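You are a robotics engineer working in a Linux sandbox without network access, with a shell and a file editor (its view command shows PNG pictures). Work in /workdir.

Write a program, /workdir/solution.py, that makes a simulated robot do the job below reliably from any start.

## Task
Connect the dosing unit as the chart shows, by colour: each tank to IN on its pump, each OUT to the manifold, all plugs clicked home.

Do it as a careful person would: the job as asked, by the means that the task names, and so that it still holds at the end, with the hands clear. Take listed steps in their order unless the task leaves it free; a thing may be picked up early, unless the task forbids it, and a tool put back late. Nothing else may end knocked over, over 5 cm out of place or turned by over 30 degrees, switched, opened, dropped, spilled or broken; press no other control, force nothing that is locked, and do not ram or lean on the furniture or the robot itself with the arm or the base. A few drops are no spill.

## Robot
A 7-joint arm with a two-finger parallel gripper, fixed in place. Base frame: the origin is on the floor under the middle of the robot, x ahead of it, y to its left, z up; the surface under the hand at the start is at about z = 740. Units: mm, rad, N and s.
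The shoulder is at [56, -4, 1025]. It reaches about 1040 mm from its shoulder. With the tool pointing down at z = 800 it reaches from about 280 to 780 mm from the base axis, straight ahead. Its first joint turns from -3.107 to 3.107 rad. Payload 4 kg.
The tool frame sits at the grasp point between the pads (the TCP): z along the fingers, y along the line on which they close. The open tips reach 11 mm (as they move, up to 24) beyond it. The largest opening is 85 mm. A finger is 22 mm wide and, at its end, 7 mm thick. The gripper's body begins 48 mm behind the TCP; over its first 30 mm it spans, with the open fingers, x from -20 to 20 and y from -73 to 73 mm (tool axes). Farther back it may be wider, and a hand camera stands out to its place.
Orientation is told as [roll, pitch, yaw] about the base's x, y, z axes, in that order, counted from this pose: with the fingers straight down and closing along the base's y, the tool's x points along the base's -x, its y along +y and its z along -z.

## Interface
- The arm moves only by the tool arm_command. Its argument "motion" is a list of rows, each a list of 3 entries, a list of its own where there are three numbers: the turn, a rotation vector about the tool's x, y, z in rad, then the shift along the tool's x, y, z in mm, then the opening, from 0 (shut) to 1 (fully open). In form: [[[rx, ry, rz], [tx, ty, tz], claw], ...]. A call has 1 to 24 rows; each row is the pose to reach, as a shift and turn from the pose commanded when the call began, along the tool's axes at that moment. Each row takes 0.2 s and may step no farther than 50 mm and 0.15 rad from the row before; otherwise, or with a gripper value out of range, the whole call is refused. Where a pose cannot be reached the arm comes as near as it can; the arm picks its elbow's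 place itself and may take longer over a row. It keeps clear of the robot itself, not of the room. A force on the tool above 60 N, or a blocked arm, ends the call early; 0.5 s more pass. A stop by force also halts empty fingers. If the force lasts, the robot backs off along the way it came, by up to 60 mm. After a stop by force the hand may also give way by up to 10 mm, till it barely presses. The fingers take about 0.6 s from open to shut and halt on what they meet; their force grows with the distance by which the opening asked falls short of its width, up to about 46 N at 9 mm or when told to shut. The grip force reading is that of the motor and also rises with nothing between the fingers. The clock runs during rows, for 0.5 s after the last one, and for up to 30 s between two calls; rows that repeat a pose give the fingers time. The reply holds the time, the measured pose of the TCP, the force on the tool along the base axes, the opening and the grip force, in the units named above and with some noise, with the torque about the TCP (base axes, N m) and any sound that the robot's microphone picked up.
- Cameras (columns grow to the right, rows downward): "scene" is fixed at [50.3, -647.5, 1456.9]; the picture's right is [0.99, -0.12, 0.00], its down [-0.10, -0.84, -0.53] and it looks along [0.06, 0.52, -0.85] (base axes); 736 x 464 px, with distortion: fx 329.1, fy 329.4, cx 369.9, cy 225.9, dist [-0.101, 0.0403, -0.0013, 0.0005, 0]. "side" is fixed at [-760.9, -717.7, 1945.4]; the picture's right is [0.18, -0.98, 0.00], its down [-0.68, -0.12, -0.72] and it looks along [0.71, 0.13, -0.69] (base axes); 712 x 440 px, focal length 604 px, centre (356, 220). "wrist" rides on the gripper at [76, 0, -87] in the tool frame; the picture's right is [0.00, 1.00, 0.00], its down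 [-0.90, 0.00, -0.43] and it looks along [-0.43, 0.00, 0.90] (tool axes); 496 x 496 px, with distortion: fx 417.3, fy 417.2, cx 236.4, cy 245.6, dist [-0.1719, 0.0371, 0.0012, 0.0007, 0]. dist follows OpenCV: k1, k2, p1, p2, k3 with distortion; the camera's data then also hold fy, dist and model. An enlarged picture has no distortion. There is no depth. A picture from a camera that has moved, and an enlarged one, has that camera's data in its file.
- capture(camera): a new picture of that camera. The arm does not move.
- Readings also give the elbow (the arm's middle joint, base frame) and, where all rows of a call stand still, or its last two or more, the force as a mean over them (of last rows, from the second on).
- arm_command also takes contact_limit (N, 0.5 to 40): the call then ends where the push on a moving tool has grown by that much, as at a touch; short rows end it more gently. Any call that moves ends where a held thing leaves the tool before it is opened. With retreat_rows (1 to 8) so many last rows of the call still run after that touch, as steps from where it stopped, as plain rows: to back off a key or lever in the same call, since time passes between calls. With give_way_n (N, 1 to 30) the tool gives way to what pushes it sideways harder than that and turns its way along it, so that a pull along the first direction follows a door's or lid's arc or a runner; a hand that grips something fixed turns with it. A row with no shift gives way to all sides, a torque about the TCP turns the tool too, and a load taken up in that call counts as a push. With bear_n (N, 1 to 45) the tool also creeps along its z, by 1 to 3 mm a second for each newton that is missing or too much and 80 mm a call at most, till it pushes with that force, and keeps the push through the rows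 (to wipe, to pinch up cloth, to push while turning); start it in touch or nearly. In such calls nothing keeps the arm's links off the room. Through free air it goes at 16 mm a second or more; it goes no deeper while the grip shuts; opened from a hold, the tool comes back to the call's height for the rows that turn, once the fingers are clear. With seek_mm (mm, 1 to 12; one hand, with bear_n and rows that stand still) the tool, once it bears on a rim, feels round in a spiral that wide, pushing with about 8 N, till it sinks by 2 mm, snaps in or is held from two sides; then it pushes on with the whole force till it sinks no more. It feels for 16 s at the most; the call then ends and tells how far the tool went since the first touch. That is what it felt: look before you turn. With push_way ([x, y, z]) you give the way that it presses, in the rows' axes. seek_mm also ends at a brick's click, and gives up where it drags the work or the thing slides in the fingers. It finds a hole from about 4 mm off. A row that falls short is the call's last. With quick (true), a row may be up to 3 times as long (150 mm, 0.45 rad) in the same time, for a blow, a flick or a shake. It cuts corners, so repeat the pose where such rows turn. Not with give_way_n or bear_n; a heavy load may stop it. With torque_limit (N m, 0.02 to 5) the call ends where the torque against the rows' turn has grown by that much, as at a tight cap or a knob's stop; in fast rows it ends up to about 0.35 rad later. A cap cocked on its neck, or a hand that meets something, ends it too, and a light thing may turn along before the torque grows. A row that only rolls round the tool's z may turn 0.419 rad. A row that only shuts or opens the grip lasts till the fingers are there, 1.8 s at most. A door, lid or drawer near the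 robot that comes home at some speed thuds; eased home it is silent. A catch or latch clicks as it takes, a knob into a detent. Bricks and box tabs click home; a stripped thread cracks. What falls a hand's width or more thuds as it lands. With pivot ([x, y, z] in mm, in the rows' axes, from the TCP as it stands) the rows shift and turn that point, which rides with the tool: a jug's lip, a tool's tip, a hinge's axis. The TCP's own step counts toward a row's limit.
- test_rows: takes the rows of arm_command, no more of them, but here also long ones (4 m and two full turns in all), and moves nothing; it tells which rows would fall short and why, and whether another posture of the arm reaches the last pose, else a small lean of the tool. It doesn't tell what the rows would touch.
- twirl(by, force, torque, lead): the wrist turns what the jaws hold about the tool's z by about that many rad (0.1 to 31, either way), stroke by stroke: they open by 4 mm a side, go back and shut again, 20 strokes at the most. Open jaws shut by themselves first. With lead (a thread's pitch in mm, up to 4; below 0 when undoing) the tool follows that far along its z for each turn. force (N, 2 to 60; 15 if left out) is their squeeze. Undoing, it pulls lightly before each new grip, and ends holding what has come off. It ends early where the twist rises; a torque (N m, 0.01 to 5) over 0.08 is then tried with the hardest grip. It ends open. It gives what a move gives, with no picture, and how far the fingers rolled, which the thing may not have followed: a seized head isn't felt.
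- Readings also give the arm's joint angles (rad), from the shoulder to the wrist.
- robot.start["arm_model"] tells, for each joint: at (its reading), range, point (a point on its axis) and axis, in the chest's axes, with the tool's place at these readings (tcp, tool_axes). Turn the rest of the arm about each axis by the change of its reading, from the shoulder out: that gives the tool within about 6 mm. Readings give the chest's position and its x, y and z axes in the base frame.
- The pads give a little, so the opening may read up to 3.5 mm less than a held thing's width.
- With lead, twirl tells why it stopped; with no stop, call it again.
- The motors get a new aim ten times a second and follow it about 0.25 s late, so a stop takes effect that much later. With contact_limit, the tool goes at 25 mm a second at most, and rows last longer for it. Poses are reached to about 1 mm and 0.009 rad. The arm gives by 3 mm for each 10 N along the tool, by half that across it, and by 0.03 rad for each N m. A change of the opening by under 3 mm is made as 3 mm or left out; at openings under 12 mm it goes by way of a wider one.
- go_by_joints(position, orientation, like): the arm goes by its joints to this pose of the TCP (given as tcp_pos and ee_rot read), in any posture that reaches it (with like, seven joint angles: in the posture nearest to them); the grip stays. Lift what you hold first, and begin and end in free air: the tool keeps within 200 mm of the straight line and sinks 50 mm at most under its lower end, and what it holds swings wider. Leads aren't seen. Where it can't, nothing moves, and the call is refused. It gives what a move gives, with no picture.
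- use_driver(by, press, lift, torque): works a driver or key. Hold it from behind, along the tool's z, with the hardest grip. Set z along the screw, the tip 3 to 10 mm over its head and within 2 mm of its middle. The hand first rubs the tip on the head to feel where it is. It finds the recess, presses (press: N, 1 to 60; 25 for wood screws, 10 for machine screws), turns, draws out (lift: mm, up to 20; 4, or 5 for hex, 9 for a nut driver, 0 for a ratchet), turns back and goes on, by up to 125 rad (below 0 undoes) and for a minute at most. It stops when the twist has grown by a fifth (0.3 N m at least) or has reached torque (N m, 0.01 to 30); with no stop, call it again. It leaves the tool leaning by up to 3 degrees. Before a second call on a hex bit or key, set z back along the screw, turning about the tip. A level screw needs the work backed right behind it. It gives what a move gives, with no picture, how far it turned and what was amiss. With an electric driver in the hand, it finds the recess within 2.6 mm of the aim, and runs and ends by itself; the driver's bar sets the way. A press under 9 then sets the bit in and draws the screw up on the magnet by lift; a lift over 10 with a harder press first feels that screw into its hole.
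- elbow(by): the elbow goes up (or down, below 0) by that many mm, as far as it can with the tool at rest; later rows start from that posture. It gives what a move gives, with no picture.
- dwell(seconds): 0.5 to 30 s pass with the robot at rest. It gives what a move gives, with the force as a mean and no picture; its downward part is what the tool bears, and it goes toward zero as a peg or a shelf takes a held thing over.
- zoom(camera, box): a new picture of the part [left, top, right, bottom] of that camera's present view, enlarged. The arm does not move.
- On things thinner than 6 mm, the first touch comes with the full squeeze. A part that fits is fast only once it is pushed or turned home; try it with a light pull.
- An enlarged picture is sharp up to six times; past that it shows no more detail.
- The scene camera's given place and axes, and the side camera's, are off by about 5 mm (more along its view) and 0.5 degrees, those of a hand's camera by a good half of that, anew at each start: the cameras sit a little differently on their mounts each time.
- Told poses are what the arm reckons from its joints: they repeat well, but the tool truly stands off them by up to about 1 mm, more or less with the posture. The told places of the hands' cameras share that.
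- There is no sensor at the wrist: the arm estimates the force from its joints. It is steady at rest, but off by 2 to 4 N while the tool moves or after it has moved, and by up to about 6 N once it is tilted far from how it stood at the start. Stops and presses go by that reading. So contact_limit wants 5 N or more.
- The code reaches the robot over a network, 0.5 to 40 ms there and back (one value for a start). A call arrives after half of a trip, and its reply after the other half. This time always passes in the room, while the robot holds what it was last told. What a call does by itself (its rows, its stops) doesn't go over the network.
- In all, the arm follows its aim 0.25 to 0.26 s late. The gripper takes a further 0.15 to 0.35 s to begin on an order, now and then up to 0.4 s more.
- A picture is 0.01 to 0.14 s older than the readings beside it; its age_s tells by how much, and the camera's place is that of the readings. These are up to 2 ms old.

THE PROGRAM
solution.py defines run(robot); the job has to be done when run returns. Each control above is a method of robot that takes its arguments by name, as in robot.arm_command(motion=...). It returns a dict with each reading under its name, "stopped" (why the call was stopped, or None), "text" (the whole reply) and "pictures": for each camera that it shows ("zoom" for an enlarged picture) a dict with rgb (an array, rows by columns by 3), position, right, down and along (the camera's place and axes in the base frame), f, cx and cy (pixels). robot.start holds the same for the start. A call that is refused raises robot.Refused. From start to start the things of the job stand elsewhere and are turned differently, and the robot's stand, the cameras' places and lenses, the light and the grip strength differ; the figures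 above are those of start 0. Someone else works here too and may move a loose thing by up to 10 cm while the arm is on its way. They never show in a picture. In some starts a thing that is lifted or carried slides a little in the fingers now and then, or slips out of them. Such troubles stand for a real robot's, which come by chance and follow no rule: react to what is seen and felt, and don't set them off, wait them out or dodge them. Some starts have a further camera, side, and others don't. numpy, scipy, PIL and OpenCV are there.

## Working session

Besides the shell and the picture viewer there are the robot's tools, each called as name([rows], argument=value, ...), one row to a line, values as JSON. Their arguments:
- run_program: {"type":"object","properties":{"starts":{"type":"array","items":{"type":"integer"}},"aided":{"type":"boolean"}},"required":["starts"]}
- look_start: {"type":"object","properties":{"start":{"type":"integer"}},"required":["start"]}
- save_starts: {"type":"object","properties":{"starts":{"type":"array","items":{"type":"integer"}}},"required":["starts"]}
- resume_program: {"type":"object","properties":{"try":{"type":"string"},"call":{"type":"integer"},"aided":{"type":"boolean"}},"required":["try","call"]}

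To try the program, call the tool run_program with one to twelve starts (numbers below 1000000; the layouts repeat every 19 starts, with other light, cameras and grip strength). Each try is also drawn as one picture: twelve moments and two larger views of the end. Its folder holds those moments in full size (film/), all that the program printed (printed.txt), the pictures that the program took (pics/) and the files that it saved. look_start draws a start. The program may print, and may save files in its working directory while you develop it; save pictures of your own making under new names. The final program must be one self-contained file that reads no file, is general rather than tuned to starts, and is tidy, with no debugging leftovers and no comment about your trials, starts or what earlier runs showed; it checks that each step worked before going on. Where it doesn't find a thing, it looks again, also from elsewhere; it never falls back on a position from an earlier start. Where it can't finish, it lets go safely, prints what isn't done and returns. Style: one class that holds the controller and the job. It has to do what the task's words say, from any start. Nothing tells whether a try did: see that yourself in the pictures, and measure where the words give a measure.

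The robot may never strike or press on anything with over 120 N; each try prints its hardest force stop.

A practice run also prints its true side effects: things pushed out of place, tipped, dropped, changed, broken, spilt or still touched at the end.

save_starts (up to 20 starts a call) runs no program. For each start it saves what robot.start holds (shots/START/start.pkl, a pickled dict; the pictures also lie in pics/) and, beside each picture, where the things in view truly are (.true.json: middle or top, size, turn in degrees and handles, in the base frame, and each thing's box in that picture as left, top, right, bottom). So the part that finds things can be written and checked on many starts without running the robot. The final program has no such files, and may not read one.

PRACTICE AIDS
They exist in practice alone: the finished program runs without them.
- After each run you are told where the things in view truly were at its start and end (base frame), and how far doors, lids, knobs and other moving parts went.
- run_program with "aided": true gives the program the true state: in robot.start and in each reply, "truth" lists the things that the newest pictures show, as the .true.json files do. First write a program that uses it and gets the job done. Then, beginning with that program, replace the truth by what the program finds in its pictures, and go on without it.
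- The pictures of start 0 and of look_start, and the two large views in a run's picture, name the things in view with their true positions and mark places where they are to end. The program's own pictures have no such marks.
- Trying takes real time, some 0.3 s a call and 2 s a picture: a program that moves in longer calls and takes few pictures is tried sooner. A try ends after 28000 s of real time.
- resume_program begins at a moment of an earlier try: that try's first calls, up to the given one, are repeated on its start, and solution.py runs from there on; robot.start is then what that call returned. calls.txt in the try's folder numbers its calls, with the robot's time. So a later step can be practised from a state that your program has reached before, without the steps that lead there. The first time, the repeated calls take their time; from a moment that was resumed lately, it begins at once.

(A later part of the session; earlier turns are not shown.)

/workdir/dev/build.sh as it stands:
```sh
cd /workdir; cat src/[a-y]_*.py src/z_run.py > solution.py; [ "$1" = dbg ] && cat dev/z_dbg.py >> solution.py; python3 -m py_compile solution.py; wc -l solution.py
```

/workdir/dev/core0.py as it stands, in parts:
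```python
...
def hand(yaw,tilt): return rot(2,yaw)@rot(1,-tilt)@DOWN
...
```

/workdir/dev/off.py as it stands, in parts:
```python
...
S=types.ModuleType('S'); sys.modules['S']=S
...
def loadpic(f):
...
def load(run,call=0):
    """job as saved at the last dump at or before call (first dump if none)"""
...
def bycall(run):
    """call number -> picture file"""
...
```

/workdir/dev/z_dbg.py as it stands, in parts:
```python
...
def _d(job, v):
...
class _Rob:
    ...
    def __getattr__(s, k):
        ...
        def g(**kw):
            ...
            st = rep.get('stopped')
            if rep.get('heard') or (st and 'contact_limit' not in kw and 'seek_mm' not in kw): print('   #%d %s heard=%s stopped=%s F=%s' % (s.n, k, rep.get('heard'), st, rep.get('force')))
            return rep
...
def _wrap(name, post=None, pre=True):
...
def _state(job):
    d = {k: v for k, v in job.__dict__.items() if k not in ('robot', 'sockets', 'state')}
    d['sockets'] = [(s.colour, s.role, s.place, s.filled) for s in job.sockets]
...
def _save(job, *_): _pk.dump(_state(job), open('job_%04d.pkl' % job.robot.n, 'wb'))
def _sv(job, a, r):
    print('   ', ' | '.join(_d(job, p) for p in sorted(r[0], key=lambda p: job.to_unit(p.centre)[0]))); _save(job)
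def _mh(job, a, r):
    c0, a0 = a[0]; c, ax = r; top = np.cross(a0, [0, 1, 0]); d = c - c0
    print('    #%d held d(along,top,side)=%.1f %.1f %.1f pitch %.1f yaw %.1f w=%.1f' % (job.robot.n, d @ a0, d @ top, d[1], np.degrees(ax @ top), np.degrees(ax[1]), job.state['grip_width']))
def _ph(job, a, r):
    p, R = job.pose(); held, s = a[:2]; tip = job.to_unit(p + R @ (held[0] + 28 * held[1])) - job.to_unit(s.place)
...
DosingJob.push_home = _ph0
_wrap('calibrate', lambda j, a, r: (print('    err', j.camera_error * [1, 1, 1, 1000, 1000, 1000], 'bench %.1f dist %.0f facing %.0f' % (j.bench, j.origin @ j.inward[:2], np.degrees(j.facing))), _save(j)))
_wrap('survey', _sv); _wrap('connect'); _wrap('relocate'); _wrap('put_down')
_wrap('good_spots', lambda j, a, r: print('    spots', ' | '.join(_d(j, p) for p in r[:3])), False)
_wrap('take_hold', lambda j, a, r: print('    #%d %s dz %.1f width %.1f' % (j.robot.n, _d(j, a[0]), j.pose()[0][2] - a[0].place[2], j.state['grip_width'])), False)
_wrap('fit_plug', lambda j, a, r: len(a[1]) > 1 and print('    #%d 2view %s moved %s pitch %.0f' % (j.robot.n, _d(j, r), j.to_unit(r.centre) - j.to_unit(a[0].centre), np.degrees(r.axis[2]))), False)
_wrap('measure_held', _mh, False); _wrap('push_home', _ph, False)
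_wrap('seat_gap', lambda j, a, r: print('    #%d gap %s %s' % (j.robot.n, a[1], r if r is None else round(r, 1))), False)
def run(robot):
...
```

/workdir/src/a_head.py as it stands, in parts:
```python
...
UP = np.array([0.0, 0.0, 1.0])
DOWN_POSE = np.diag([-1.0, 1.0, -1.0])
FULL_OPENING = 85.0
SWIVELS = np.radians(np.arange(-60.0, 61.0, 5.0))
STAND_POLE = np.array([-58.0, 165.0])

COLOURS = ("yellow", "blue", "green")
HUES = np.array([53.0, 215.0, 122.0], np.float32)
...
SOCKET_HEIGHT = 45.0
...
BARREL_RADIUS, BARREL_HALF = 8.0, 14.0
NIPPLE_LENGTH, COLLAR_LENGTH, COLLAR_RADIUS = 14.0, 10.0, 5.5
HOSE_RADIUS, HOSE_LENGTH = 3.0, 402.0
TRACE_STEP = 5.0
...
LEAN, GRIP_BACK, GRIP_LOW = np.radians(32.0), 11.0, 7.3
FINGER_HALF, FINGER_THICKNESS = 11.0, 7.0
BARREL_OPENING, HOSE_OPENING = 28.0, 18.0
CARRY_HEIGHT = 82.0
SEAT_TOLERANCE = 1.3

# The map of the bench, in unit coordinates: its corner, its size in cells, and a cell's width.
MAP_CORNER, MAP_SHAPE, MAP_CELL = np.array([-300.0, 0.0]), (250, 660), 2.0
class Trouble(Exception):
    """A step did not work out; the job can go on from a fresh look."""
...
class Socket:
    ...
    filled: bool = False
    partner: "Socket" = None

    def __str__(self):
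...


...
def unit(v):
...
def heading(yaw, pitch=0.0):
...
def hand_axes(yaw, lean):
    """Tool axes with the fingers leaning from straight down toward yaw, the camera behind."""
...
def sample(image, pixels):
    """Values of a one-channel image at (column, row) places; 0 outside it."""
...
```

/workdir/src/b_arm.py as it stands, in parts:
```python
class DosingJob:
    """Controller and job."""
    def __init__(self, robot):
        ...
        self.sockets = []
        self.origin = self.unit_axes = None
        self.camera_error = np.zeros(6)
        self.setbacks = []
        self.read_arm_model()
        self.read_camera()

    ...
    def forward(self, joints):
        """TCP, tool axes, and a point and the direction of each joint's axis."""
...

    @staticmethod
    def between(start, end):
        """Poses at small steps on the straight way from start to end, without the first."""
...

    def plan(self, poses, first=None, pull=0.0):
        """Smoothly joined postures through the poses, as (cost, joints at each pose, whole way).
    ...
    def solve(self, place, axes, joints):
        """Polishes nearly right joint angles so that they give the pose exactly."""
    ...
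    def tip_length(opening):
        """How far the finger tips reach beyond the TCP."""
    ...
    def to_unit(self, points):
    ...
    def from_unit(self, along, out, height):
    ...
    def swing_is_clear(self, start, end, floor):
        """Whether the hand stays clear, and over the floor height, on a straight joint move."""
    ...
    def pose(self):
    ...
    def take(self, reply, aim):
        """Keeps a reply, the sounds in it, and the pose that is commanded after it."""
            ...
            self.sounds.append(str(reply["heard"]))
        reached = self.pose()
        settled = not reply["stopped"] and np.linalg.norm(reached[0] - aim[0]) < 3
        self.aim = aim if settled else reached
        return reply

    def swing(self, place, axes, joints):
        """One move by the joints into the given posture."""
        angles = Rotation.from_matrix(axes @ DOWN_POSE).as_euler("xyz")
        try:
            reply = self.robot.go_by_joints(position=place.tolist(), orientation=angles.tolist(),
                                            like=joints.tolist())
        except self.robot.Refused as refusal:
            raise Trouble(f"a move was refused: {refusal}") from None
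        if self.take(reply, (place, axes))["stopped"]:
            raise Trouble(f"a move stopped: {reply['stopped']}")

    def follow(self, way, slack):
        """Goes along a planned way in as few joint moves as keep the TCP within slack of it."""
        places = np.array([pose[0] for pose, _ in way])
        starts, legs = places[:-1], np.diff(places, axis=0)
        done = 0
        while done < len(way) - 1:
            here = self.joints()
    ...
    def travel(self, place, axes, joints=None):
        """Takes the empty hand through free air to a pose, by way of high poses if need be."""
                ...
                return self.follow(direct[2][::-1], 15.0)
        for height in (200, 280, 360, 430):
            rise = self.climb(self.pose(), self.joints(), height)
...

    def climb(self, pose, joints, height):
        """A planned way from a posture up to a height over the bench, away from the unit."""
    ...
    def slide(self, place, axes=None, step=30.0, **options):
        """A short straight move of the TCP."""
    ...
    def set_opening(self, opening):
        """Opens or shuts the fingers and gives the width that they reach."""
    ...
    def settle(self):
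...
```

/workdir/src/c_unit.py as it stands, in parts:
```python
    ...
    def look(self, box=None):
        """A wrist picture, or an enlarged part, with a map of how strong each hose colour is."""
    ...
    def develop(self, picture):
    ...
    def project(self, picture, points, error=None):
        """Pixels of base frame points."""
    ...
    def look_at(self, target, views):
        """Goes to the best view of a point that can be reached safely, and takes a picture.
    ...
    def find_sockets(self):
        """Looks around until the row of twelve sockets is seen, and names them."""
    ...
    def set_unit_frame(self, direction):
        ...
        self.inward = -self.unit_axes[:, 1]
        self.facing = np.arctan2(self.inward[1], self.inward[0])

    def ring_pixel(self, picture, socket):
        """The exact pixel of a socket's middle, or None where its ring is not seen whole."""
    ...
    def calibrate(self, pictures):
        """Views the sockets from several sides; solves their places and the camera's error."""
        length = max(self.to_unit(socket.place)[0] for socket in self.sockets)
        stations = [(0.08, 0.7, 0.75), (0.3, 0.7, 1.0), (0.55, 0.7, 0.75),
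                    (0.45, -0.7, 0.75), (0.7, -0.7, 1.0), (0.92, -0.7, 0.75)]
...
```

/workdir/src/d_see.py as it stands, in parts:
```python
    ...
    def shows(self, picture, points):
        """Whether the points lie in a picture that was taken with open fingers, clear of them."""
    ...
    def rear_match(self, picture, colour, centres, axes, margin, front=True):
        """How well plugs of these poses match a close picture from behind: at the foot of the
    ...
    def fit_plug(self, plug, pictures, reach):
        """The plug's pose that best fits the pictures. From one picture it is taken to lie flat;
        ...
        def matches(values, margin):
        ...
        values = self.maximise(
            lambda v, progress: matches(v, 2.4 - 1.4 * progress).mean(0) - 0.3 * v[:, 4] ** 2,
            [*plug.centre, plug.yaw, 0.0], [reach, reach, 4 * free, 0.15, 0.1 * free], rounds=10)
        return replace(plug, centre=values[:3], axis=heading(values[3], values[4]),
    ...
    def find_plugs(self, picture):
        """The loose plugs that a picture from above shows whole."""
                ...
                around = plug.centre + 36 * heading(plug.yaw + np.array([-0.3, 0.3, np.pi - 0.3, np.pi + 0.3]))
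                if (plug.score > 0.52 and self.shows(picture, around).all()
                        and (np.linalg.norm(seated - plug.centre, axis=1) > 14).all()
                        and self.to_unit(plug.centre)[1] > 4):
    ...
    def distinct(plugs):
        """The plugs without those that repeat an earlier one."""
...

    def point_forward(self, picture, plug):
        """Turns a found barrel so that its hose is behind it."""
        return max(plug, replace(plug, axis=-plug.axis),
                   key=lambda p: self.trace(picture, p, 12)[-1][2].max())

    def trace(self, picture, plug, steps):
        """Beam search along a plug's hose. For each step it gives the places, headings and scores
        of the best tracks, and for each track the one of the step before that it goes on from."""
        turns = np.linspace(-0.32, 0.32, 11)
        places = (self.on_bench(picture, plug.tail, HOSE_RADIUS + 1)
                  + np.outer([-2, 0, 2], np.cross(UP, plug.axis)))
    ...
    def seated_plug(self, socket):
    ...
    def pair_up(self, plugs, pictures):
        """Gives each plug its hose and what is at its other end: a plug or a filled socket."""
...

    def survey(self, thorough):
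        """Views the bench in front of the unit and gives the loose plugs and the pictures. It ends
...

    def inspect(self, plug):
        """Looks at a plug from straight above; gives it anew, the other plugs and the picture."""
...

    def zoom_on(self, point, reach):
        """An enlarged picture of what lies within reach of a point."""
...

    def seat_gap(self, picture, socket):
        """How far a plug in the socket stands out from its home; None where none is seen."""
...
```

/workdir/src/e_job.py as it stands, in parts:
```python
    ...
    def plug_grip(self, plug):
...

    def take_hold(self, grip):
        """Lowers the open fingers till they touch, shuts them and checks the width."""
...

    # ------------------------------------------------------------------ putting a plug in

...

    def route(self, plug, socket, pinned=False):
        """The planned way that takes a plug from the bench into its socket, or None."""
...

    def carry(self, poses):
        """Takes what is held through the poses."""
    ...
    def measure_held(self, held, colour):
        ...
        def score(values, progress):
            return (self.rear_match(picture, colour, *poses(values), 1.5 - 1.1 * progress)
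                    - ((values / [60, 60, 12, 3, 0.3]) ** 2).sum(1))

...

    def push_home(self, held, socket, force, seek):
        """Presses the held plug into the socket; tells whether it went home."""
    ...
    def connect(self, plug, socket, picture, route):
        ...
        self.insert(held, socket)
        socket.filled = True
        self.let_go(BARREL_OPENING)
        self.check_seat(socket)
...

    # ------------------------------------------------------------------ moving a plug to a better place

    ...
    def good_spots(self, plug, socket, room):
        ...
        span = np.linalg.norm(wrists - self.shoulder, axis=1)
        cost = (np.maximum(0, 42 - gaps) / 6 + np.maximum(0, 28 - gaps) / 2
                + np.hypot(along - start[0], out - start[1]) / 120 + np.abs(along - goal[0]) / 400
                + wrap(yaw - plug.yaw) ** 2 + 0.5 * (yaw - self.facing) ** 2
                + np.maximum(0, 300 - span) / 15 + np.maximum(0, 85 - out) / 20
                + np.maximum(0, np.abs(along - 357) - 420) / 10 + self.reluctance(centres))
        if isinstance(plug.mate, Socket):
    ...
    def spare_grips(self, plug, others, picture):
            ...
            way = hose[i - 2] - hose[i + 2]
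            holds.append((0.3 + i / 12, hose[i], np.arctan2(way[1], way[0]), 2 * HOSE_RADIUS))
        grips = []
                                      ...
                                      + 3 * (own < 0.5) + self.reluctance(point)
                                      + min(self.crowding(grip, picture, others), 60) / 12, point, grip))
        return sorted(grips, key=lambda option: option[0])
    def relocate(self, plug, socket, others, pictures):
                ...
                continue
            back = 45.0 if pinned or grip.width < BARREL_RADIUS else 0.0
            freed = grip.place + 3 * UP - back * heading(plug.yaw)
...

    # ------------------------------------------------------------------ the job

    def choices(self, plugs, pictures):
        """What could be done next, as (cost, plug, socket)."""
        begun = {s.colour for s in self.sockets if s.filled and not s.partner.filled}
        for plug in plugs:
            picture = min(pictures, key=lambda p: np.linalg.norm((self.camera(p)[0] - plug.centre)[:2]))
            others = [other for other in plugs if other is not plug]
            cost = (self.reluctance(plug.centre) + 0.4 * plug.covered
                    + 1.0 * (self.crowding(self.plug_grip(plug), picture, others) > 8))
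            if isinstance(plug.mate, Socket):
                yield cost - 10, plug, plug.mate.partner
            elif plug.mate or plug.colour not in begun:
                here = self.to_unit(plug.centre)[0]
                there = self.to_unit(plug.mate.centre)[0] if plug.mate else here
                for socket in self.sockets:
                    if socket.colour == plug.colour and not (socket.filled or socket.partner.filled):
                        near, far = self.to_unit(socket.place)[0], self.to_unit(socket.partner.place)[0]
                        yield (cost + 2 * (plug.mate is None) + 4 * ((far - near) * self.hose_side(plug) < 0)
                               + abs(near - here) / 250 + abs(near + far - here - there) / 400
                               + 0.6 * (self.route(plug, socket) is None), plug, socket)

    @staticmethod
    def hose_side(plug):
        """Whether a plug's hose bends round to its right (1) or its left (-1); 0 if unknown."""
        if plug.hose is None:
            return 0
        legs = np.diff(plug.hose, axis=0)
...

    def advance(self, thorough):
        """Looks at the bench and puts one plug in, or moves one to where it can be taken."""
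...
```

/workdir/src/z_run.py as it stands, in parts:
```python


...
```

View /workdir/dev/v.png

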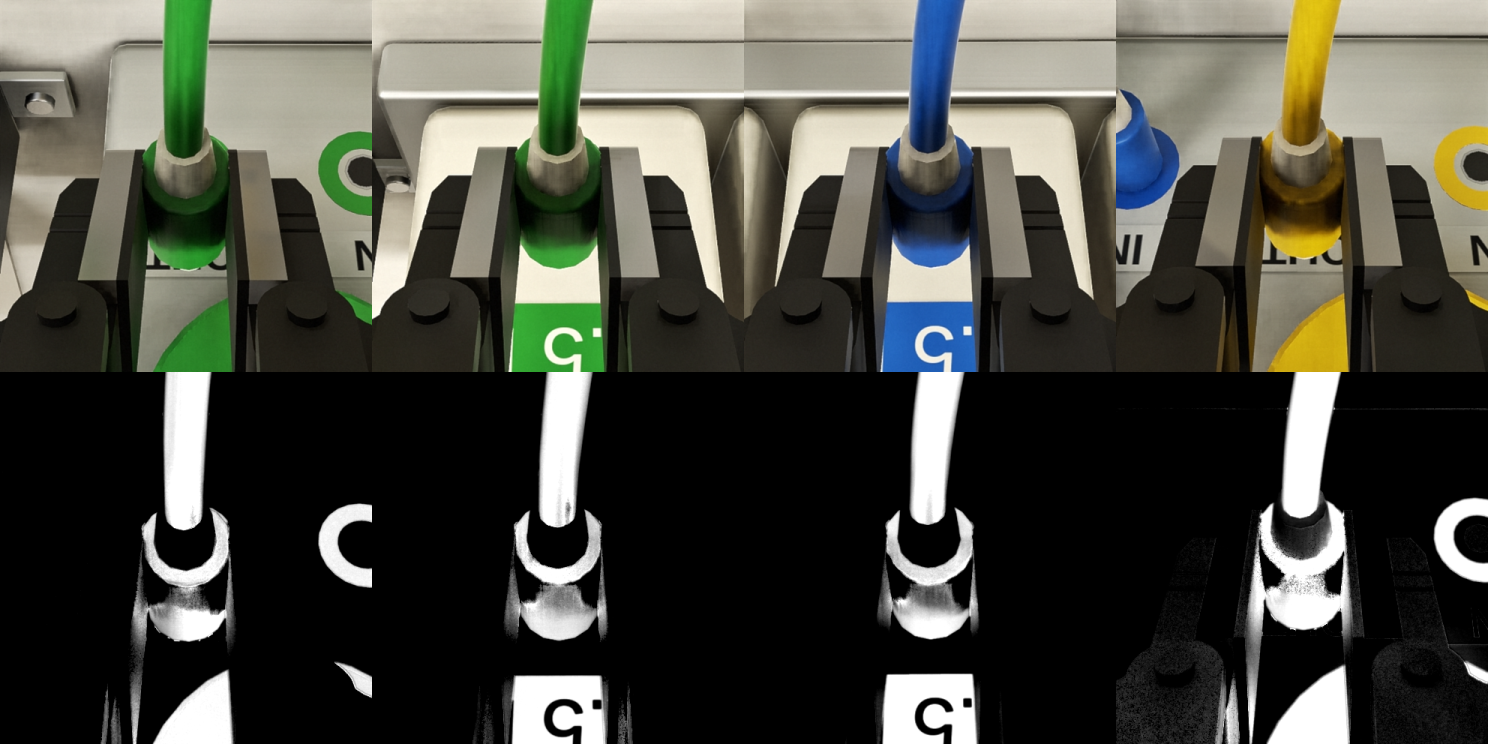

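```bash
cd /workdir && python3 - <<'E'
def sub(f,a,b,n=1):
    s=open(f).read(); assert s.count(a)>=1,(f,a); open(f,'w').write(s.replace(a,b) if n==0 else s.replace(a,b,n))
def between(f,a,b,new):
    s=open(f).read(); i=s.index(a); j=s.index(b,i) if b else len(s); open(f,'w').write(s[:i]+new+s[j:])
A,B,C,D,E_='src/a_head.py','src/b_arm.py','src/c_unit.py','src/d_see.py','src/e_job.py'
sub(A,"BARREL_OPENING, HOSE_OPENING = 28.0, 18.0\nCARRY_HEIGHT = 82.0","BARREL_OPENING, HOSE_OPENING = 23.0, 16.0\nCARRY_HEIGHT, APPROACH_HEIGHT = 82.0, 75.0")
sub(A,"10.0, 5.5\n","10.0, 5.4\n")
sub(A,"STAND_POLE = np.array([-58.0, 165.0])\n","STAND_POLE = np.array([-58.0, 165.0])\nRAISED_ARM = [0.15, 0.0, 0.95]\n")
sub(B,"        self.origin = self.unit_axes = None\n","        self.origin = self.unit_axes = self.inward = self.facing = self.middle = None\n")
sub(B,"        self.setbacks = []\n","        self.setbacks = []\n        self.doubtful = []\n")
between(B,"    def swing(self, place, axes, joints):","    def follow(",'''    def swing(self, place, axes, joints):
        """One move by the joints into the given posture; in parts, if the whole is refused."""
        angles = Rotation.from_matrix(axes @ DOWN_POSE).as_euler("xyz")
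        try:
            reply = self.robot.go_by_joints(position=place.tolist(), orientation=angles.tolist(),
                                            like=joints.tolist())
        except self.robot.Refused as refusal:
            here = self.joints()
            if np.abs(joints - here).max() < 1.0:
                raise Trouble(f"a move was refused: {refusal}") from None
            for via in (here + (joints - here) / 3, here + (joints - here) * 2 / 3):
                self.swing(*self.forward(via)[:2], via)
            return self.swing(place, axes, joints)
        if self.take(reply, (place, axes))["stopped"]:
            raise Trouble(f"a move stopped: {reply['stopped']}")

''')
between(B,"        for height in (200, 280, 360, 430):","    def climb(",'''        ends = (self.pose(), self.joints()), ((place, axes), joints)
        climbs = [[self.climb(*end, height) or [end] for end in ends] for height in (200, 280, 360)]
        for raised in (False, True):
            for rise, fall in climbs:
                tops = [rise[-1][1], self.solve(*fall[-1][0], fall[-1][1])]
                vias = [np.concatenate([top[:1], RAISED_ARM, top[4:]]) for top in tops if raised]
                chain = [tops[0], *vias, tops[1]]
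                if all(self.swing_is_clear(a, b, floor + 40) for a, b in zip(chain, chain[1:])):
                    self.follow(rise, 20.0)
                    for via in vias:
                        self.swing(*self.forward(via)[:2], via)
                    self.swing(*fall[-1][0], tops[1])
                    return self.follow(fall[::-1], 20.0)
        raise Trouble("found no free way for the arm")

''')
sub(C,"        self.facing = np.arctan2(self.inward[1], self.inward[0])\n","        self.facing = np.arctan2(self.inward[1], self.inward[0])\n        self.middle = self.to_unit(places)[:, 0].max() / 2\n")
sub(C,"        length = max(self.to_unit(socket.place)[0] for socket in self.sockets)\n","        length = 2 * self.middle\n")
# plug finding
sub(D,'''                if (plug.score > 0.52 and self.shows(picture, around).all()
''','''                necks = plug.centre + np.array([along * plug.axis + across * np.cross(UP, plug.axis)
                                                for along in (-19, 19) for across in (-4, 0, 4)])
                if (plug.score > 0.5 and self.shows(picture, around).all()
                        and sample(tint, self.project(picture, necks)).mean() < 0.4
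''')
between(D,"    def point_forward(","    def trace(",'''    def point_forward(self, picture, plug):
        """Turns a found barrel so that its hose is behind it."""
        def hose_behind(option):
            root = option.tail - np.outer([1.5, 2.5, 3.5], option.axis)
            return (self.trace(picture, option, 12)[-1][2].max()
                    + 6 * sample(picture["tint"][plug.colour], self.project(picture, root)).mean())

        return max(plug, replace(plug, axis=-plug.axis), key=hose_behind)

''')
sub(D,'''            lambda v, progress: matches(v, 2.4 - 1.4 * progress).mean(0) - 0.3 * v[:, 4] ** 2,
''','''            lambda v, progress: (matches(v, 2.4 - 1.4 * progress).mean(0) - 0.3 * v[:, 4] ** 2
                                 - 0.05 * np.maximum(0, self.bench + BARREL_RADIUS - 2 - v[:, 2])),
''')
between(D,"    def survey(self, thorough):","    def inspect(",'''    def survey(self, first):
        """Views the bench from ever more places, beginning at one so far along the unit. After
        each view it yields the loose plugs and the pictures so far."""
        stations = [(first, 150)]
        for group in (((-270, 150), (0, 150), (270, 150)), ((-135, 230), (135, 230), (-480, 180), (480, 180))):
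            stations += sorted(((self.middle + offset, out) for offset, out in group
                                if np.hypot(self.middle + offset - first, out - 150) > 70),
                               key=lambda station: abs(station[0] - first))
        sightings, pictures = [], []
        for along, out in stations:
            try:
                picture = self.look_down(self.from_unit(along, out, 0), 500)
            except Trouble:
                continue
            pictures.append(picture)
            eye = self.camera(picture)[0]
            sightings += [(np.linalg.norm(plug.centre[:2] - eye[:2]), plug) for plug in self.find_plugs(picture)]
            plugs = [replace(plug) for plug in
                     self.distinct([plug for _, plug in sorted(sightings, key=lambda seen: seen[0])])]
            self.pair_up(plugs, pictures)
            yield plugs, pictures

''')
between(D,"    def seat_gap(",None,'''    def seat_gap(self, socket):
        """How far the plug in a socket stands out from its home; None where none is seen. The
        camera has to look from behind the plug."""
        picture = self.zoom_on(socket.place - 28 * self.inward, 32)
        gaps = np.arange(-2.0, NIPPLE_LENGTH, 0.2)
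        centres = socket.place - np.outer(BARREL_HALF + gaps, self.inward)
        axes = np.tile(self.inward, (len(gaps), 1))
        match = np.max([self.rear_match(picture, socket.colour, centres + shift * self.unit_axes[:, 0],
                                        axes, 0.8, front=False) for shift in np.arange(-1.5, 1.6, 0.5)], axis=0)
        return float(np.median(gaps[match > match.max() - 0.08])) if match.max() > 0.4 else None

''')
# holding
between(E_,"    def take_hold(","    # ------------------------------------------------------------------ putting",'''    def take_hold(self, grip, leeway):
        """Lowers the open fingers till they touch, at most leeway too high, and shuts them."""
        self.slide(grip.place + 12 * UP, grip.axes, step=6, contact_limit=10)
        for _ in range(2):
            self.slide(grip.place - 4 * UP, grip.axes, step=1.5, contact_limit=7)
            rest = self.pose()[0][2] - grip.place[2]
            if rest < 2.5:
                break
        if rest > leeway:
            raise Trouble("the fingers came down on something")
        self.slide(grip.place + (rest + 1.0) * UP, grip.axes)
        width = self.set_opening(0.0)
        if not grip.width - 3.5 < width < grip.width + 1.5:
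            raise Trouble(f"the fingers shut to {width:.1f} mm instead of {grip.width:.0f} mm")

    def let_go(self, opening):
        """Opens the fingers and draws them back along their own line."""
        self.set_opening(opening)
        place, axes = self.aim
        self.slide(place - 35 * axes[:, 2] + 10 * UP, step=12)

    def lift_clear(self):
        """Raises the fingers over all hoses."""
        place = self.aim[0]
        if place[2] < self.bench + 110:
            self.slide(np.append(place[:2], self.bench + 115), step=20)

    def put_down(self):
        """After a setback: lays down what the fingers may hold, and lifts the hand."""
        self.aim = place, axes = self.pose()
        if self.opening == 0:
            _, out, height = self.to_unit(place + axes[:, 2] * self.tip_length(2 * BARREL_RADIUS))
            if self.state["grip_width"] > 3 and height > 15:
                self.slide(place + self.unit_axes[:, 1] * max(0.0, 90 - out), step=5, contact_limit=15)
                self.slide(self.aim[0] - (height - 9) * UP, step=5, contact_limit=8)
            self.let_go(max(self.state["grip_width"] + 7, HOSE_OPENING))
        self.lift_clear()

''')
between(E_,"    def route(","    def carry(",'''    def transfer(self, plug, socket, pinned):
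        """The hand's poses from a plug on the bench to just before its socket. A plug that lies
        under a hose is first drawn out backward."""
        grip = self.plug_grip(plug)
        held = self.held_at(grip, plug)
        freed = grip.place + 3 * UP - heading(plug.yaw) * (35.0 if pinned else 0.0)
        lifted = (freed + (CARRY_HEIGHT - BARREL_RADIUS) * UP
                  + self.unit_axes[:, 1] * max(0.0, 70 - self.to_unit(plug.centre)[1]))
        return [(freed, grip.axes), (lifted, grip.axes),
                self.pose_for(held, socket, 60, CARRY_HEIGHT - SOCKET_HEIGHT), self.pose_for(held, socket, 42, 31)]

    def route(self, plug, socket, pinned=False):
        """The planned way that takes a plug from the bench into its socket, or None."""
        grip = self.plug_grip(plug)
        if not self.hand_fits(grip.place, grip.axes, grip.opening):
            return None
        return self.plan([(grip.place + APPROACH_HEIGHT * UP, grip.axes), *self.transfer(plug, socket, pinned),
                          self.pose_for(self.held_at(grip, plug), socket, 0)], pull=0.05)

''')
sub(E_,"((values / [60, 60, 12, 3, 0.3]) ** 2)","((values / [40, 60, 12, 3, 0.3]) ** 2)")
between(E_,"    def push_home(","    # ------------------------------------------------------------------ moving a plug",'''    def press(self, pivot, force, **options):
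        """Presses toward the unit with a force; tells whether a click was heard."""
        heard = len(self.sounds)
        way = self.aim[1].T @ self.inward
        reply = self.robot.arm_command(motion=[[[0, 0, 0], [0, 0, 0], 0.0]] * 3, bear_n=force,
                                       push_way=way.tolist(), pivot=pivot.tolist(), **options)
        self.take(reply, None)
        return "snap" in " ".join(self.sounds[heard:])

    def insert(self, nominal, socket):
        """Brings the held plug into the socket, feeling for the hole if need be, and presses."""
        for seek in (4, 7, 11):
            held = self.measure_held(nominal, socket.colour)
            home = self.pose_for(held, socket, 0)[0]
            heard = len(self.sounds)
            self.slide(*self.pose_for(held, socket, NIPPLE_LENGTH + 16), step=10)
            self.slide(*self.pose_for(held, socket, NIPPLE_LENGTH + 6), step=5)
            self.slide(*self.pose_for(held, socket, 1), step=1.5, contact_limit=8)
            entered = (home - self.pose()[0]) @ self.inward < NIPPLE_LENGTH - 4
            if not entered:
                self.press(held[0], 20, seek_mm=seek)
            if (home - self.pose()[0]) @ self.inward < NIPPLE_LENGTH - 4:
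                for force in PUSH_FORCES:
                    if "snap" in " ".join(self.sounds[heard:]) or self.press(held[0], force):
                        break
                return
            self.slide(self.aim[0] - 16 * self.inward, step=4)
            self.slide(*self.pose_for(held, socket, 42, 31), step=10)
        raise Trouble(f"the plug would not go into {socket}")

    def connect(self, plug, socket, picture, route):
        """Takes a plug from the bench and puts it into the socket."""
        _, joints, way = route
        self.set_opening(BARREL_OPENING)
        self.travel(*way[0][0], joints[0])
        self.settle()
        seen = self.fit_plug(plug, [picture, self.look()], 2.5)
        if seen.score < 0.5 or np.linalg.norm((seen.centre - plug.centre)[:2]) > 8:
            raise Trouble("a plug is no longer where it was seen")
        grip = self.plug_grip(seen)
        self.slide(grip.place + 50 * UP, grip.axes)
        self.take_hold(grip, 3.5)
        freed, *poses = self.transfer(seen, socket, self.is_pinned(plug, picture))
        self.slide(self.aim[0] + freed[0] - grip.place, step=10)
        self.carry(poses)
        self.doubtful.append(socket)
        self.insert(self.held_at(grip, seen), socket)
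        self.let_go(BARREL_OPENING + 3)
        self.settle()
        gap = self.seat_gap(socket)
        self.lift_clear()
        if gap is not None and gap < SEAT_TOLERANCE:
            socket.filled = True
            self.doubtful.remove(socket)

    def press_home(self, socket, gap):
        """Takes a plug that is not quite home by its collar and presses on the back of its barrel."""
        axes = hand_axes(self.facing, LEAN)
        corner = np.array([-FINGER_HALF, 0, self.tip_length(2 * COLLAR_RADIUS)])
        place = socket.place - (2 * BARREL_HALF + gap + 2) * self.inward + UP - axes @ corner
        found = self.plan([(place - 70 * axes[:, 2], axes), (place, axes), (place + 12 * self.inward, axes)],
                          pull=0.05)
        if found is None:
            raise Trouble(f"{socket} is out of reach")
        self.set_opening(BARREL_OPENING)
        self.travel(place - 70 * axes[:, 2], axes, found[1][0])
        self.slide(place, axes, step=5, contact_limit=10)
        if self.set_opening(0.0) > 2 * COLLAR_RADIUS - 4:
            self.press(corner, PUSH_FORCES[-1])
        self.let_go(BARREL_OPENING)
        self.lift_clear()

    def check_sockets(self):
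        """Looks at each doubtful socket: is a plug in it, and home? If it is not home, presses it."""
        while self.doubtful:
            here = self.to_unit(self.pose()[0])[0]
            socket = min(self.doubtful, key=lambda s: abs(self.to_unit(s.place)[0] - here))
            socket.filled = True
            for attempt in range(4):
                if not self.faces(socket):
                    self.look_at(socket.place, [(abs(side) + abs(slope - 0.75) + distance / 500, self.facing + side,
                                                 slope, distance, 0.05) for side in (0, -0.25, 0.25)
                                                for slope in (0.6, 0.75, 0.9) for distance in (230, 270)])
                gap = self.seat_gap(socket)
                if gap is None or gap < SEAT_TOLERANCE or attempt == 3:
                    break
                self.press_home(socket, gap)
            socket.filled, socket.home = gap is not None, gap is not None and gap < SEAT_TOLERANCE
            self.doubtful = [other for other in self.doubtful if other is not socket]

    def faces(self, socket):
        """Whether the camera now has a good close view of a plug in this socket."""
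        camera = self.present_camera()
        sight = socket.place - 30 * self.inward - camera["position"]
        return (self.opening == FULL_OPENING and np.linalg.norm(sight) < 300
                and 0.45 < unit(sight) @ self.inward < 0.85 and abs(unit(sight) @ camera["right"]) < 0.24
                and abs(unit(sight) @ camera["down"]) < 0.35)

''')
sub(E_,"            socket.filled = True\n            self.doubtful.remove(socket)","            socket.filled = socket.home = True\n            self.doubtful.remove(socket)")
sub(A,"    partner: \"Socket\" = None\n","    home: bool = False\n    partner: \"Socket\" = None\n")
sub(A,"SEAT_TOLERANCE = 1.3\n","PUSH_FORCES, SEAT_TOLERANCE = (20, 32, 45), 1.3\n")
between(B,"        reached = self.pose()\n","        return reply\n",'''        reached = self.pose()
        settled = aim and not reply["stopped"] and np.linalg.norm(reached[0] - aim[0]) < 3
        self.aim = aim if settled else reached
''')
between(D,"    def zoom_on(","        half =",'''    def present_camera(self):
        place, axes = self.pose()
        return dict(self.lens, position=place + axes @ self.mount,
                    **{name: axes @ way for name, way in self.camera_axes.items()})

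    def zoom_on(self, point, reach):
        """An enlarged picture of what lies within reach of a point."""
        camera = self.present_camera()
''')
# relocation
sub(E_,'''        cost = (np.maximum(0, 42 - gaps) / 6 + np.maximum(0, 28 - gaps) / 2
''','''        track = plug.centre + (centres - plug.centre)[:, None] * np.linspace(0, 1, 40)[:, None]
        crossed = sample(room, (self.to_unit(track)[..., :2] - MAP_CORNER) / MAP_CELL) < 4
        cost = (np.maximum(0, 42 - gaps) / 10 + np.maximum(0, 27 - gaps) / 2
                + 0.4 * (crossed[:, 1:] & ~crossed[:, :-1]).sum(1)
''')
sub(E_,"np.abs(along - 357) - 420","np.abs(along - self.middle) - self.middle - 80")
sub(E_,"holds.append((0.3 + i / 12,","holds.append((0.6 + i / 7,")
sub(E_,"+ min(self.crowding(grip, picture, others), 60) / 12, point, grip))","+ min(self.crowding(grip, picture, others), 60) / (24 if width > BARREL_RADIUS else 12),\n                                      point, grip))")
between(E_,"            back = 45.0 if pinned","    # ------------------------------------------------------------------ the job",'''            if (isinstance(plug.mate, Socket) and np.linalg.norm(drop[0] - self.seated_plug(plug.mate).tail)
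                    > HOSE_LENGTH - 50 - np.linalg.norm(point - plug.tail)):
                continue
            freed = grip.place + 3 * UP - (40.0 if pinned else 0.0) * heading(plug.yaw)
            poses = [(grip.place + APPROACH_HEIGHT * UP, grip.axes), (freed, grip.axes), (freed + 45 * UP, grip.axes),
                     (drop[0] + 45 * UP, drop[1]), (drop[0] + 14 * UP, drop[1])]
            found = self.plan(poses, pull=0.05)
            if found and all(self.hand_fits(*pose, grip.opening) for pose, _ in found[2]):
                self.setbacks.append(point)
                return self.shift(grip, poses, found[1][0], spot)
        raise Trouble("found no way to move a plug")

    def shift(self, grip, poses, joints, spot):
        """Takes hold, carries through the poses, and lays down what is held."""
        self.set_opening(grip.opening)
        self.travel(*poses[0], joints)
        self.slide(grip.place + 50 * UP, grip.axes)
        self.take_hold(grip, 8.0)
        raised = (self.aim[0][2] - grip.place[2]) * UP
        self.slide(poses[1][0] + raised, step=10)
        self.carry(poses[2:])
        self.slide(poses[-1][0] - 14 * UP + raised, step=2, contact_limit=7)
        self.let_go(grip.opening)
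        self.lift_clear()

''')
between(E_,"    def choices(","    @staticmethod\n    def hose_side",'''    def choices(self, plugs, pictures):
        """What could be done next, as (cost, plug, socket). Hoses are taken from the middle of the
        unit outward, and the inner end first, so that the other end comes to lie in the open."""
        begun = {s.colour for s in self.sockets if s.filled and not s.partner.filled}
        for plug in plugs:
            if isinstance(plug.mate, Socket):
                yield self.reluctance(plug.centre) - 20, plug, plug.mate.partner
            elif plug.mate or plug.colour not in begun:
                picture = min(pictures, key=lambda p: np.linalg.norm((self.camera(p)[0] - plug.centre)[:2]))
                others = [other for other in plugs if other is not plug]
                here = self.to_unit((plug.centre + (plug.mate or plug).centre) / 2)[0]
                twins = [self.to_unit(other.centre)[0] for other in others
                         if other.colour == plug.colour and other is not plug.mate and plug.mate]
                wanted = here + (1000 * np.sign(here - np.mean(twins)) if twins else 0)
                free = [s for s in self.sockets if s.colour == plug.colour and not (s.filled or s.partner.filled)]
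                free.sort(key=lambda s: abs(self.to_unit((s.place + s.partner.place) / 2)[0] - wanted))
                cost = (abs(here - self.middle) / 50 + self.reluctance(plug.centre) + 0.15 * plug.covered
                        + 1.0 * (self.crowding(self.plug_grip(plug), picture, others) > 8))
                for socket in free[:2]:
                    near, far = self.to_unit(socket.place)[0], self.to_unit(socket.partner.place)[0]
                    yield (cost + 20 * ((far - near) * self.hose_side(plug) < 0)
                           + (abs(near - self.middle) - abs(far - self.middle)) / 300
                           + 0.6 * (self.route(plug, socket) is None), plug, socket)

''')
between(E_,"    def advance(",None,'''    def choose(self):
        """Looks at the bench till it is clear which plug goes next, and into which socket."""
        empty = [s for s in self.sockets if not s.filled]
        begun = [s for s in empty if s.partner.filled]
        links = [self.to_unit((s.place + s.partner.place) / 2)[0] - self.middle for s in empty]
        if begun:
            first = self.to_unit(0.6 * begun[0].place + 0.4 * begun[0].partner.place)[0]
        else:
            inner = min(links, key=abs)
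            first = self.middle + (0 if abs(inner) < 115 else 230 * np.sign(inner))
        options = []
        for plugs, pictures in self.survey(first):
            options = sorted(self.choices(plugs, pictures), key=lambda option: option[0])
            if options and (options[0][2] in begun if begun else options[0][1].mate or len(pictures) >= 3):
                break
        if not options:
            raise Trouble("found no plug to go on with")
        return *options[0][1:], pictures

    def advance(self):
        """Puts one plug in, or moves one to where it can be taken."""
        plug, socket, pictures = self.choose()
        try:
            plug, others, picture = self.inspect(plug)
            route = self.route(plug, socket, self.is_pinned(plug, picture))
            if (route and self.crowding(self.plug_grip(plug), picture, others) <= 8
                    and self.reluctance(plug.centre) < 1.5):
                self.connect(plug, socket, picture, route)
            else:
                self.relocate(plug, socket, others, pictures + [picture])
        except Trouble:
            self.setbacks.append(plug.centre)
            raise

    def run(self):
        self.calibrate(self.find_sockets())
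        failures, checked = 0, False
        for _ in range(30):
            try:
                if any("pop" in sound for sound in self.sounds):
                    self.sounds.clear()
                    self.doubtful += [socket for socket in self.sockets if socket.filled]
                self.check_sockets()
                if not all(socket.filled for socket in self.sockets):
                    checked = False
                    self.advance()
                elif checked:
                    break
                else:
                    self.doubtful, checked = list(self.sockets), True
                failures = 0
            except Trouble as trouble:
                print(f"Trying again: {trouble}.")
                failures += 1
                self.put_down()
                if failures > 3:
                    break
        self.look_down(self.from_unit(self.middle, 150, 0), 500)
''')
H='dev/z_dbg.py'
between(H,"def _sv(","def _mh(",'''def _sv(job, a, r):
    print('    #%d n=%d -> %s %s' % (job.robot.n, len(r[2]), _d(job, r[0]), r[1])); _save(job)
''')
between(H,"def _ph(","_wrap('calibrate'",'''def _tip(job):
    p, R = job.pose(); held = job._held; s = min(job.sockets, key=lambda s: np.linalg.norm(s.place - p))
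    return job.to_unit(p + R @ (held[0] + 28 * held[1])) - job.to_unit(s.place)
_f_press = DosingJob.press
def _press(job, pivot, force, **k):
    a = _tip(job); t = job.robot.t; r = _f_press(job, pivot, force, **k)
    s = min(job.sockets, key=lambda s: np.linalg.norm(s.place - job.pose()[0]))
    print('    #%d press %d %s snap=%s tip %s -> %s F=%s %.0fs%s' % (job.robot.n, force, k or '', r, a, _tip(job), np.array(job.state['force']) @ job.unit_axes, job.robot.t - t, ''))
    return r
DosingJob.press = _press
''')
sub(H,"    c0, a0 = a[0]; c, ax = r;","    job._held = r; c0, a0 = a[0]; c, ax = r;")
sub(H,"_wrap('survey', _sv); _wrap('connect'); _wrap('relocate'); _wrap('put_down')","_wrap('choose', _sv, False); _wrap('connect'); _wrap('relocate'); _wrap('shift'); _wrap('press_home'); _wrap('put_down')")
sub(H,"_wrap('good_spots', lambda j, a, r: print('    spots', ' | '.join(_d(j, p) for p in r[:3])), False)\n","")
sub(H," _wrap('push_home', _ph, False)","")
sub(H,"(j.robot.n, a[1], r if","(j.robot.n, a[0], r if")
sub(H,"if k not in ('robot', 'sockets', 'state')}","if k not in ('robot', 'sockets', 'state', 'doubtful')}\n    d['joints'] if 0 else None; d['last_joints'] = job.joints()")
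sub(H,"\n    d['joints'] if 0 else None; d","\n    d")
sub(H,"if rep.get('heard') or (st and","if rep.get('heard') and not ('bear_n' in kw and rep['heard'] == 'snap') or (st and")
sub(H,"rep.get('heard'), st, rep","rep.get('heard'), st and st[:70], rep")
E
sh dev/build.sh dbg; cat > dev/log.sh <<'E'
# usage: dev/log.sh runprefix : one-line summary per run
for d in /workdir/runs/$1*; do echo "$(basename $d): conn $(grep -c ' connect ' $d/printed.txt) reloc $(grep -c ' relocate ' $d/printed.txt) presshome $(grep -c ' press_home ' $d/printed.txt) trouble $(grep -c 'Trying again' $d/printed.txt) pop $(grep -c 'pop' $d/printed.txt) $(grep '^END' $d/printed.txt) $(grep -E 'Error|Traceback' $d/printed.txt | tail -1)"; done
E
python3 - <<'E'
import sys; sys.path.insert(0,'/workdir/dev')
from off import *
job,fs=load('runs/009_start21',48); job.middle=357.5; job.setbacks=[]
bc=bycall('runs/009_start21'); cs=[c for c in bc if 40<=c<=48]; print(cs)
P=[job.develop(loadpic(bc[c])) for c in cs]
si=[(np.linalg.norm(pl.centre[:2]-job.camera(p)[0][:2]),pl) for p in P for pl in job.find_plugs(p)]
plugs=job.distinct([p for _,p in sorted(si,key=lambda s:s[0])]); job.pair_up(plugs,P)
print(len(plugs),[(round(float(c),1),int(job.to_unit(p.centre)[0]),str(s)) for c,p,s in sorted(job.choices(plugs,P),key=lambda c:c[0])[:12]])
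E
```

```text
1529 solution.py
[42, 45, 48]
13 [(0.6, 330, 'yellow IN'), (1.4, 334, 'yellow OUT'), (1.4, 422, 'yellow OUT'), (2.1, 284, 'green IN'), (2.5, 240, 'yellow tank'), (2.6, 196, 'green tank'), (2.8, 334, 'yellow manifold'), (2.8, 501, 'yellow manifold'), (3.9, 73, 'blue IN'), (4.3, 554, 'green OUT'), (4.9, 161, 'blue IN'), (5.1, 597, 'blue OUT')]
```

```bash
cd /workdir && cat > dev/ed.py <<'E'
def sub(f,a,b,n=1):
    s=open(f).read(); assert s.count(a)>=1,(f,a); open(f,'w').write(s.replace(a,b) if n==0 else s.replace(a,b,n))
def between(f,a,b,new):
    s=open(f).read(); i=s.index(a); j=s.index(b,i) if b else len(s); open(f,'w').write(s[:i]+new+s[j:])
A,B,C,D,E_,H=['/workdir/'+f for f in('src/a_head.py','src/b_arm.py','src/c_unit.py','src/d_see.py','src/e_job.py','dev/z_dbg.py')]
E
python3 - <<'E'
import sys; sys.path.insert(0,'/workdir/dev')
from ed import *
sub(D,"for across in (-4, 0, 4)])","for across in (-7, -3.5, 0, 3.5, 7)])")
sub(D,"necks)).mean() < 0.4","necks)).mean() < 0.36")
sub(E_,"+ 0.15 * plug.covered\n","+ 0.15 * plug.covered\n                        + (0 if plug.mate else 3 * (len(pictures) - 1))\n")
from off import *
job,fs=load('runs/009_start21',48); job.middle=357.5; job.setbacks=[]
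bc=bycall('runs/009_start21')
for c in sorted(bc)[7:75]:
    if 'zoom' in bc[c]: continue
    p=job.develop(loadpic(bc[c]))
    if p['position'][2]<1000: continue
    job,_=load('runs/009_start21',c+9); 
    out=[]
    for pl in job.find_plugs(p):
        necks=pl.centre+np.array([a*pl.axis+b*np.cross(S.UP,pl.axis) for a in(-19,19) for b in(-7,-3.5,0,3.5,7)])
        n=S.sample(p['tint'][pl.colour],job.project(p,necks)).mean()
        if n>0.15 or pl.score<0.6: out.append('%s%s s%.2f n%.2f'%(S.COLOURS[pl.colour][0],job.to_unit(pl.centre)[:2].round(),pl.score,n))
    if out: print(c,out)
E
sh dev/build.sh dbg
```

```text
45 ['g[196.  78.] s0.57 n0.00']
120 ['g[312.  72.] s0.69 n0.17']
274 ['g[670. 124.] s0.55 n0.00']
332 ['y[500. 119.] s0.56 n0.03']
357 ['y[501. 118.] s0.55 n0.01']
396 ['y[388. 131.] s0.55 n0.34', 'y[500. 119.] s0.54 n0.02', 'y[403.  95.] s0.54 n0.26', 'y[423.  75.] s0.53 n0.17']
399 ['y[400.  93.] s0.70 n0.17', 'y[423.  73.] s0.66 n0.16', 'b[274. 145.] s0.58 n0.18', 'y[389. 130.] s0.55 n0.30']
416 ['y[429.  65.] s0.52 n0.00']
419 ['g[642.  89.] s0.54 n0.00']
1530 solution.py
```

```bash
cd /workdir && sed -i 's/necks)).mean() < 0.36/necks)).mean() < 0.29/' src/d_see.py && sh dev/build.sh dbg
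```

```text
1530 solution.py
```

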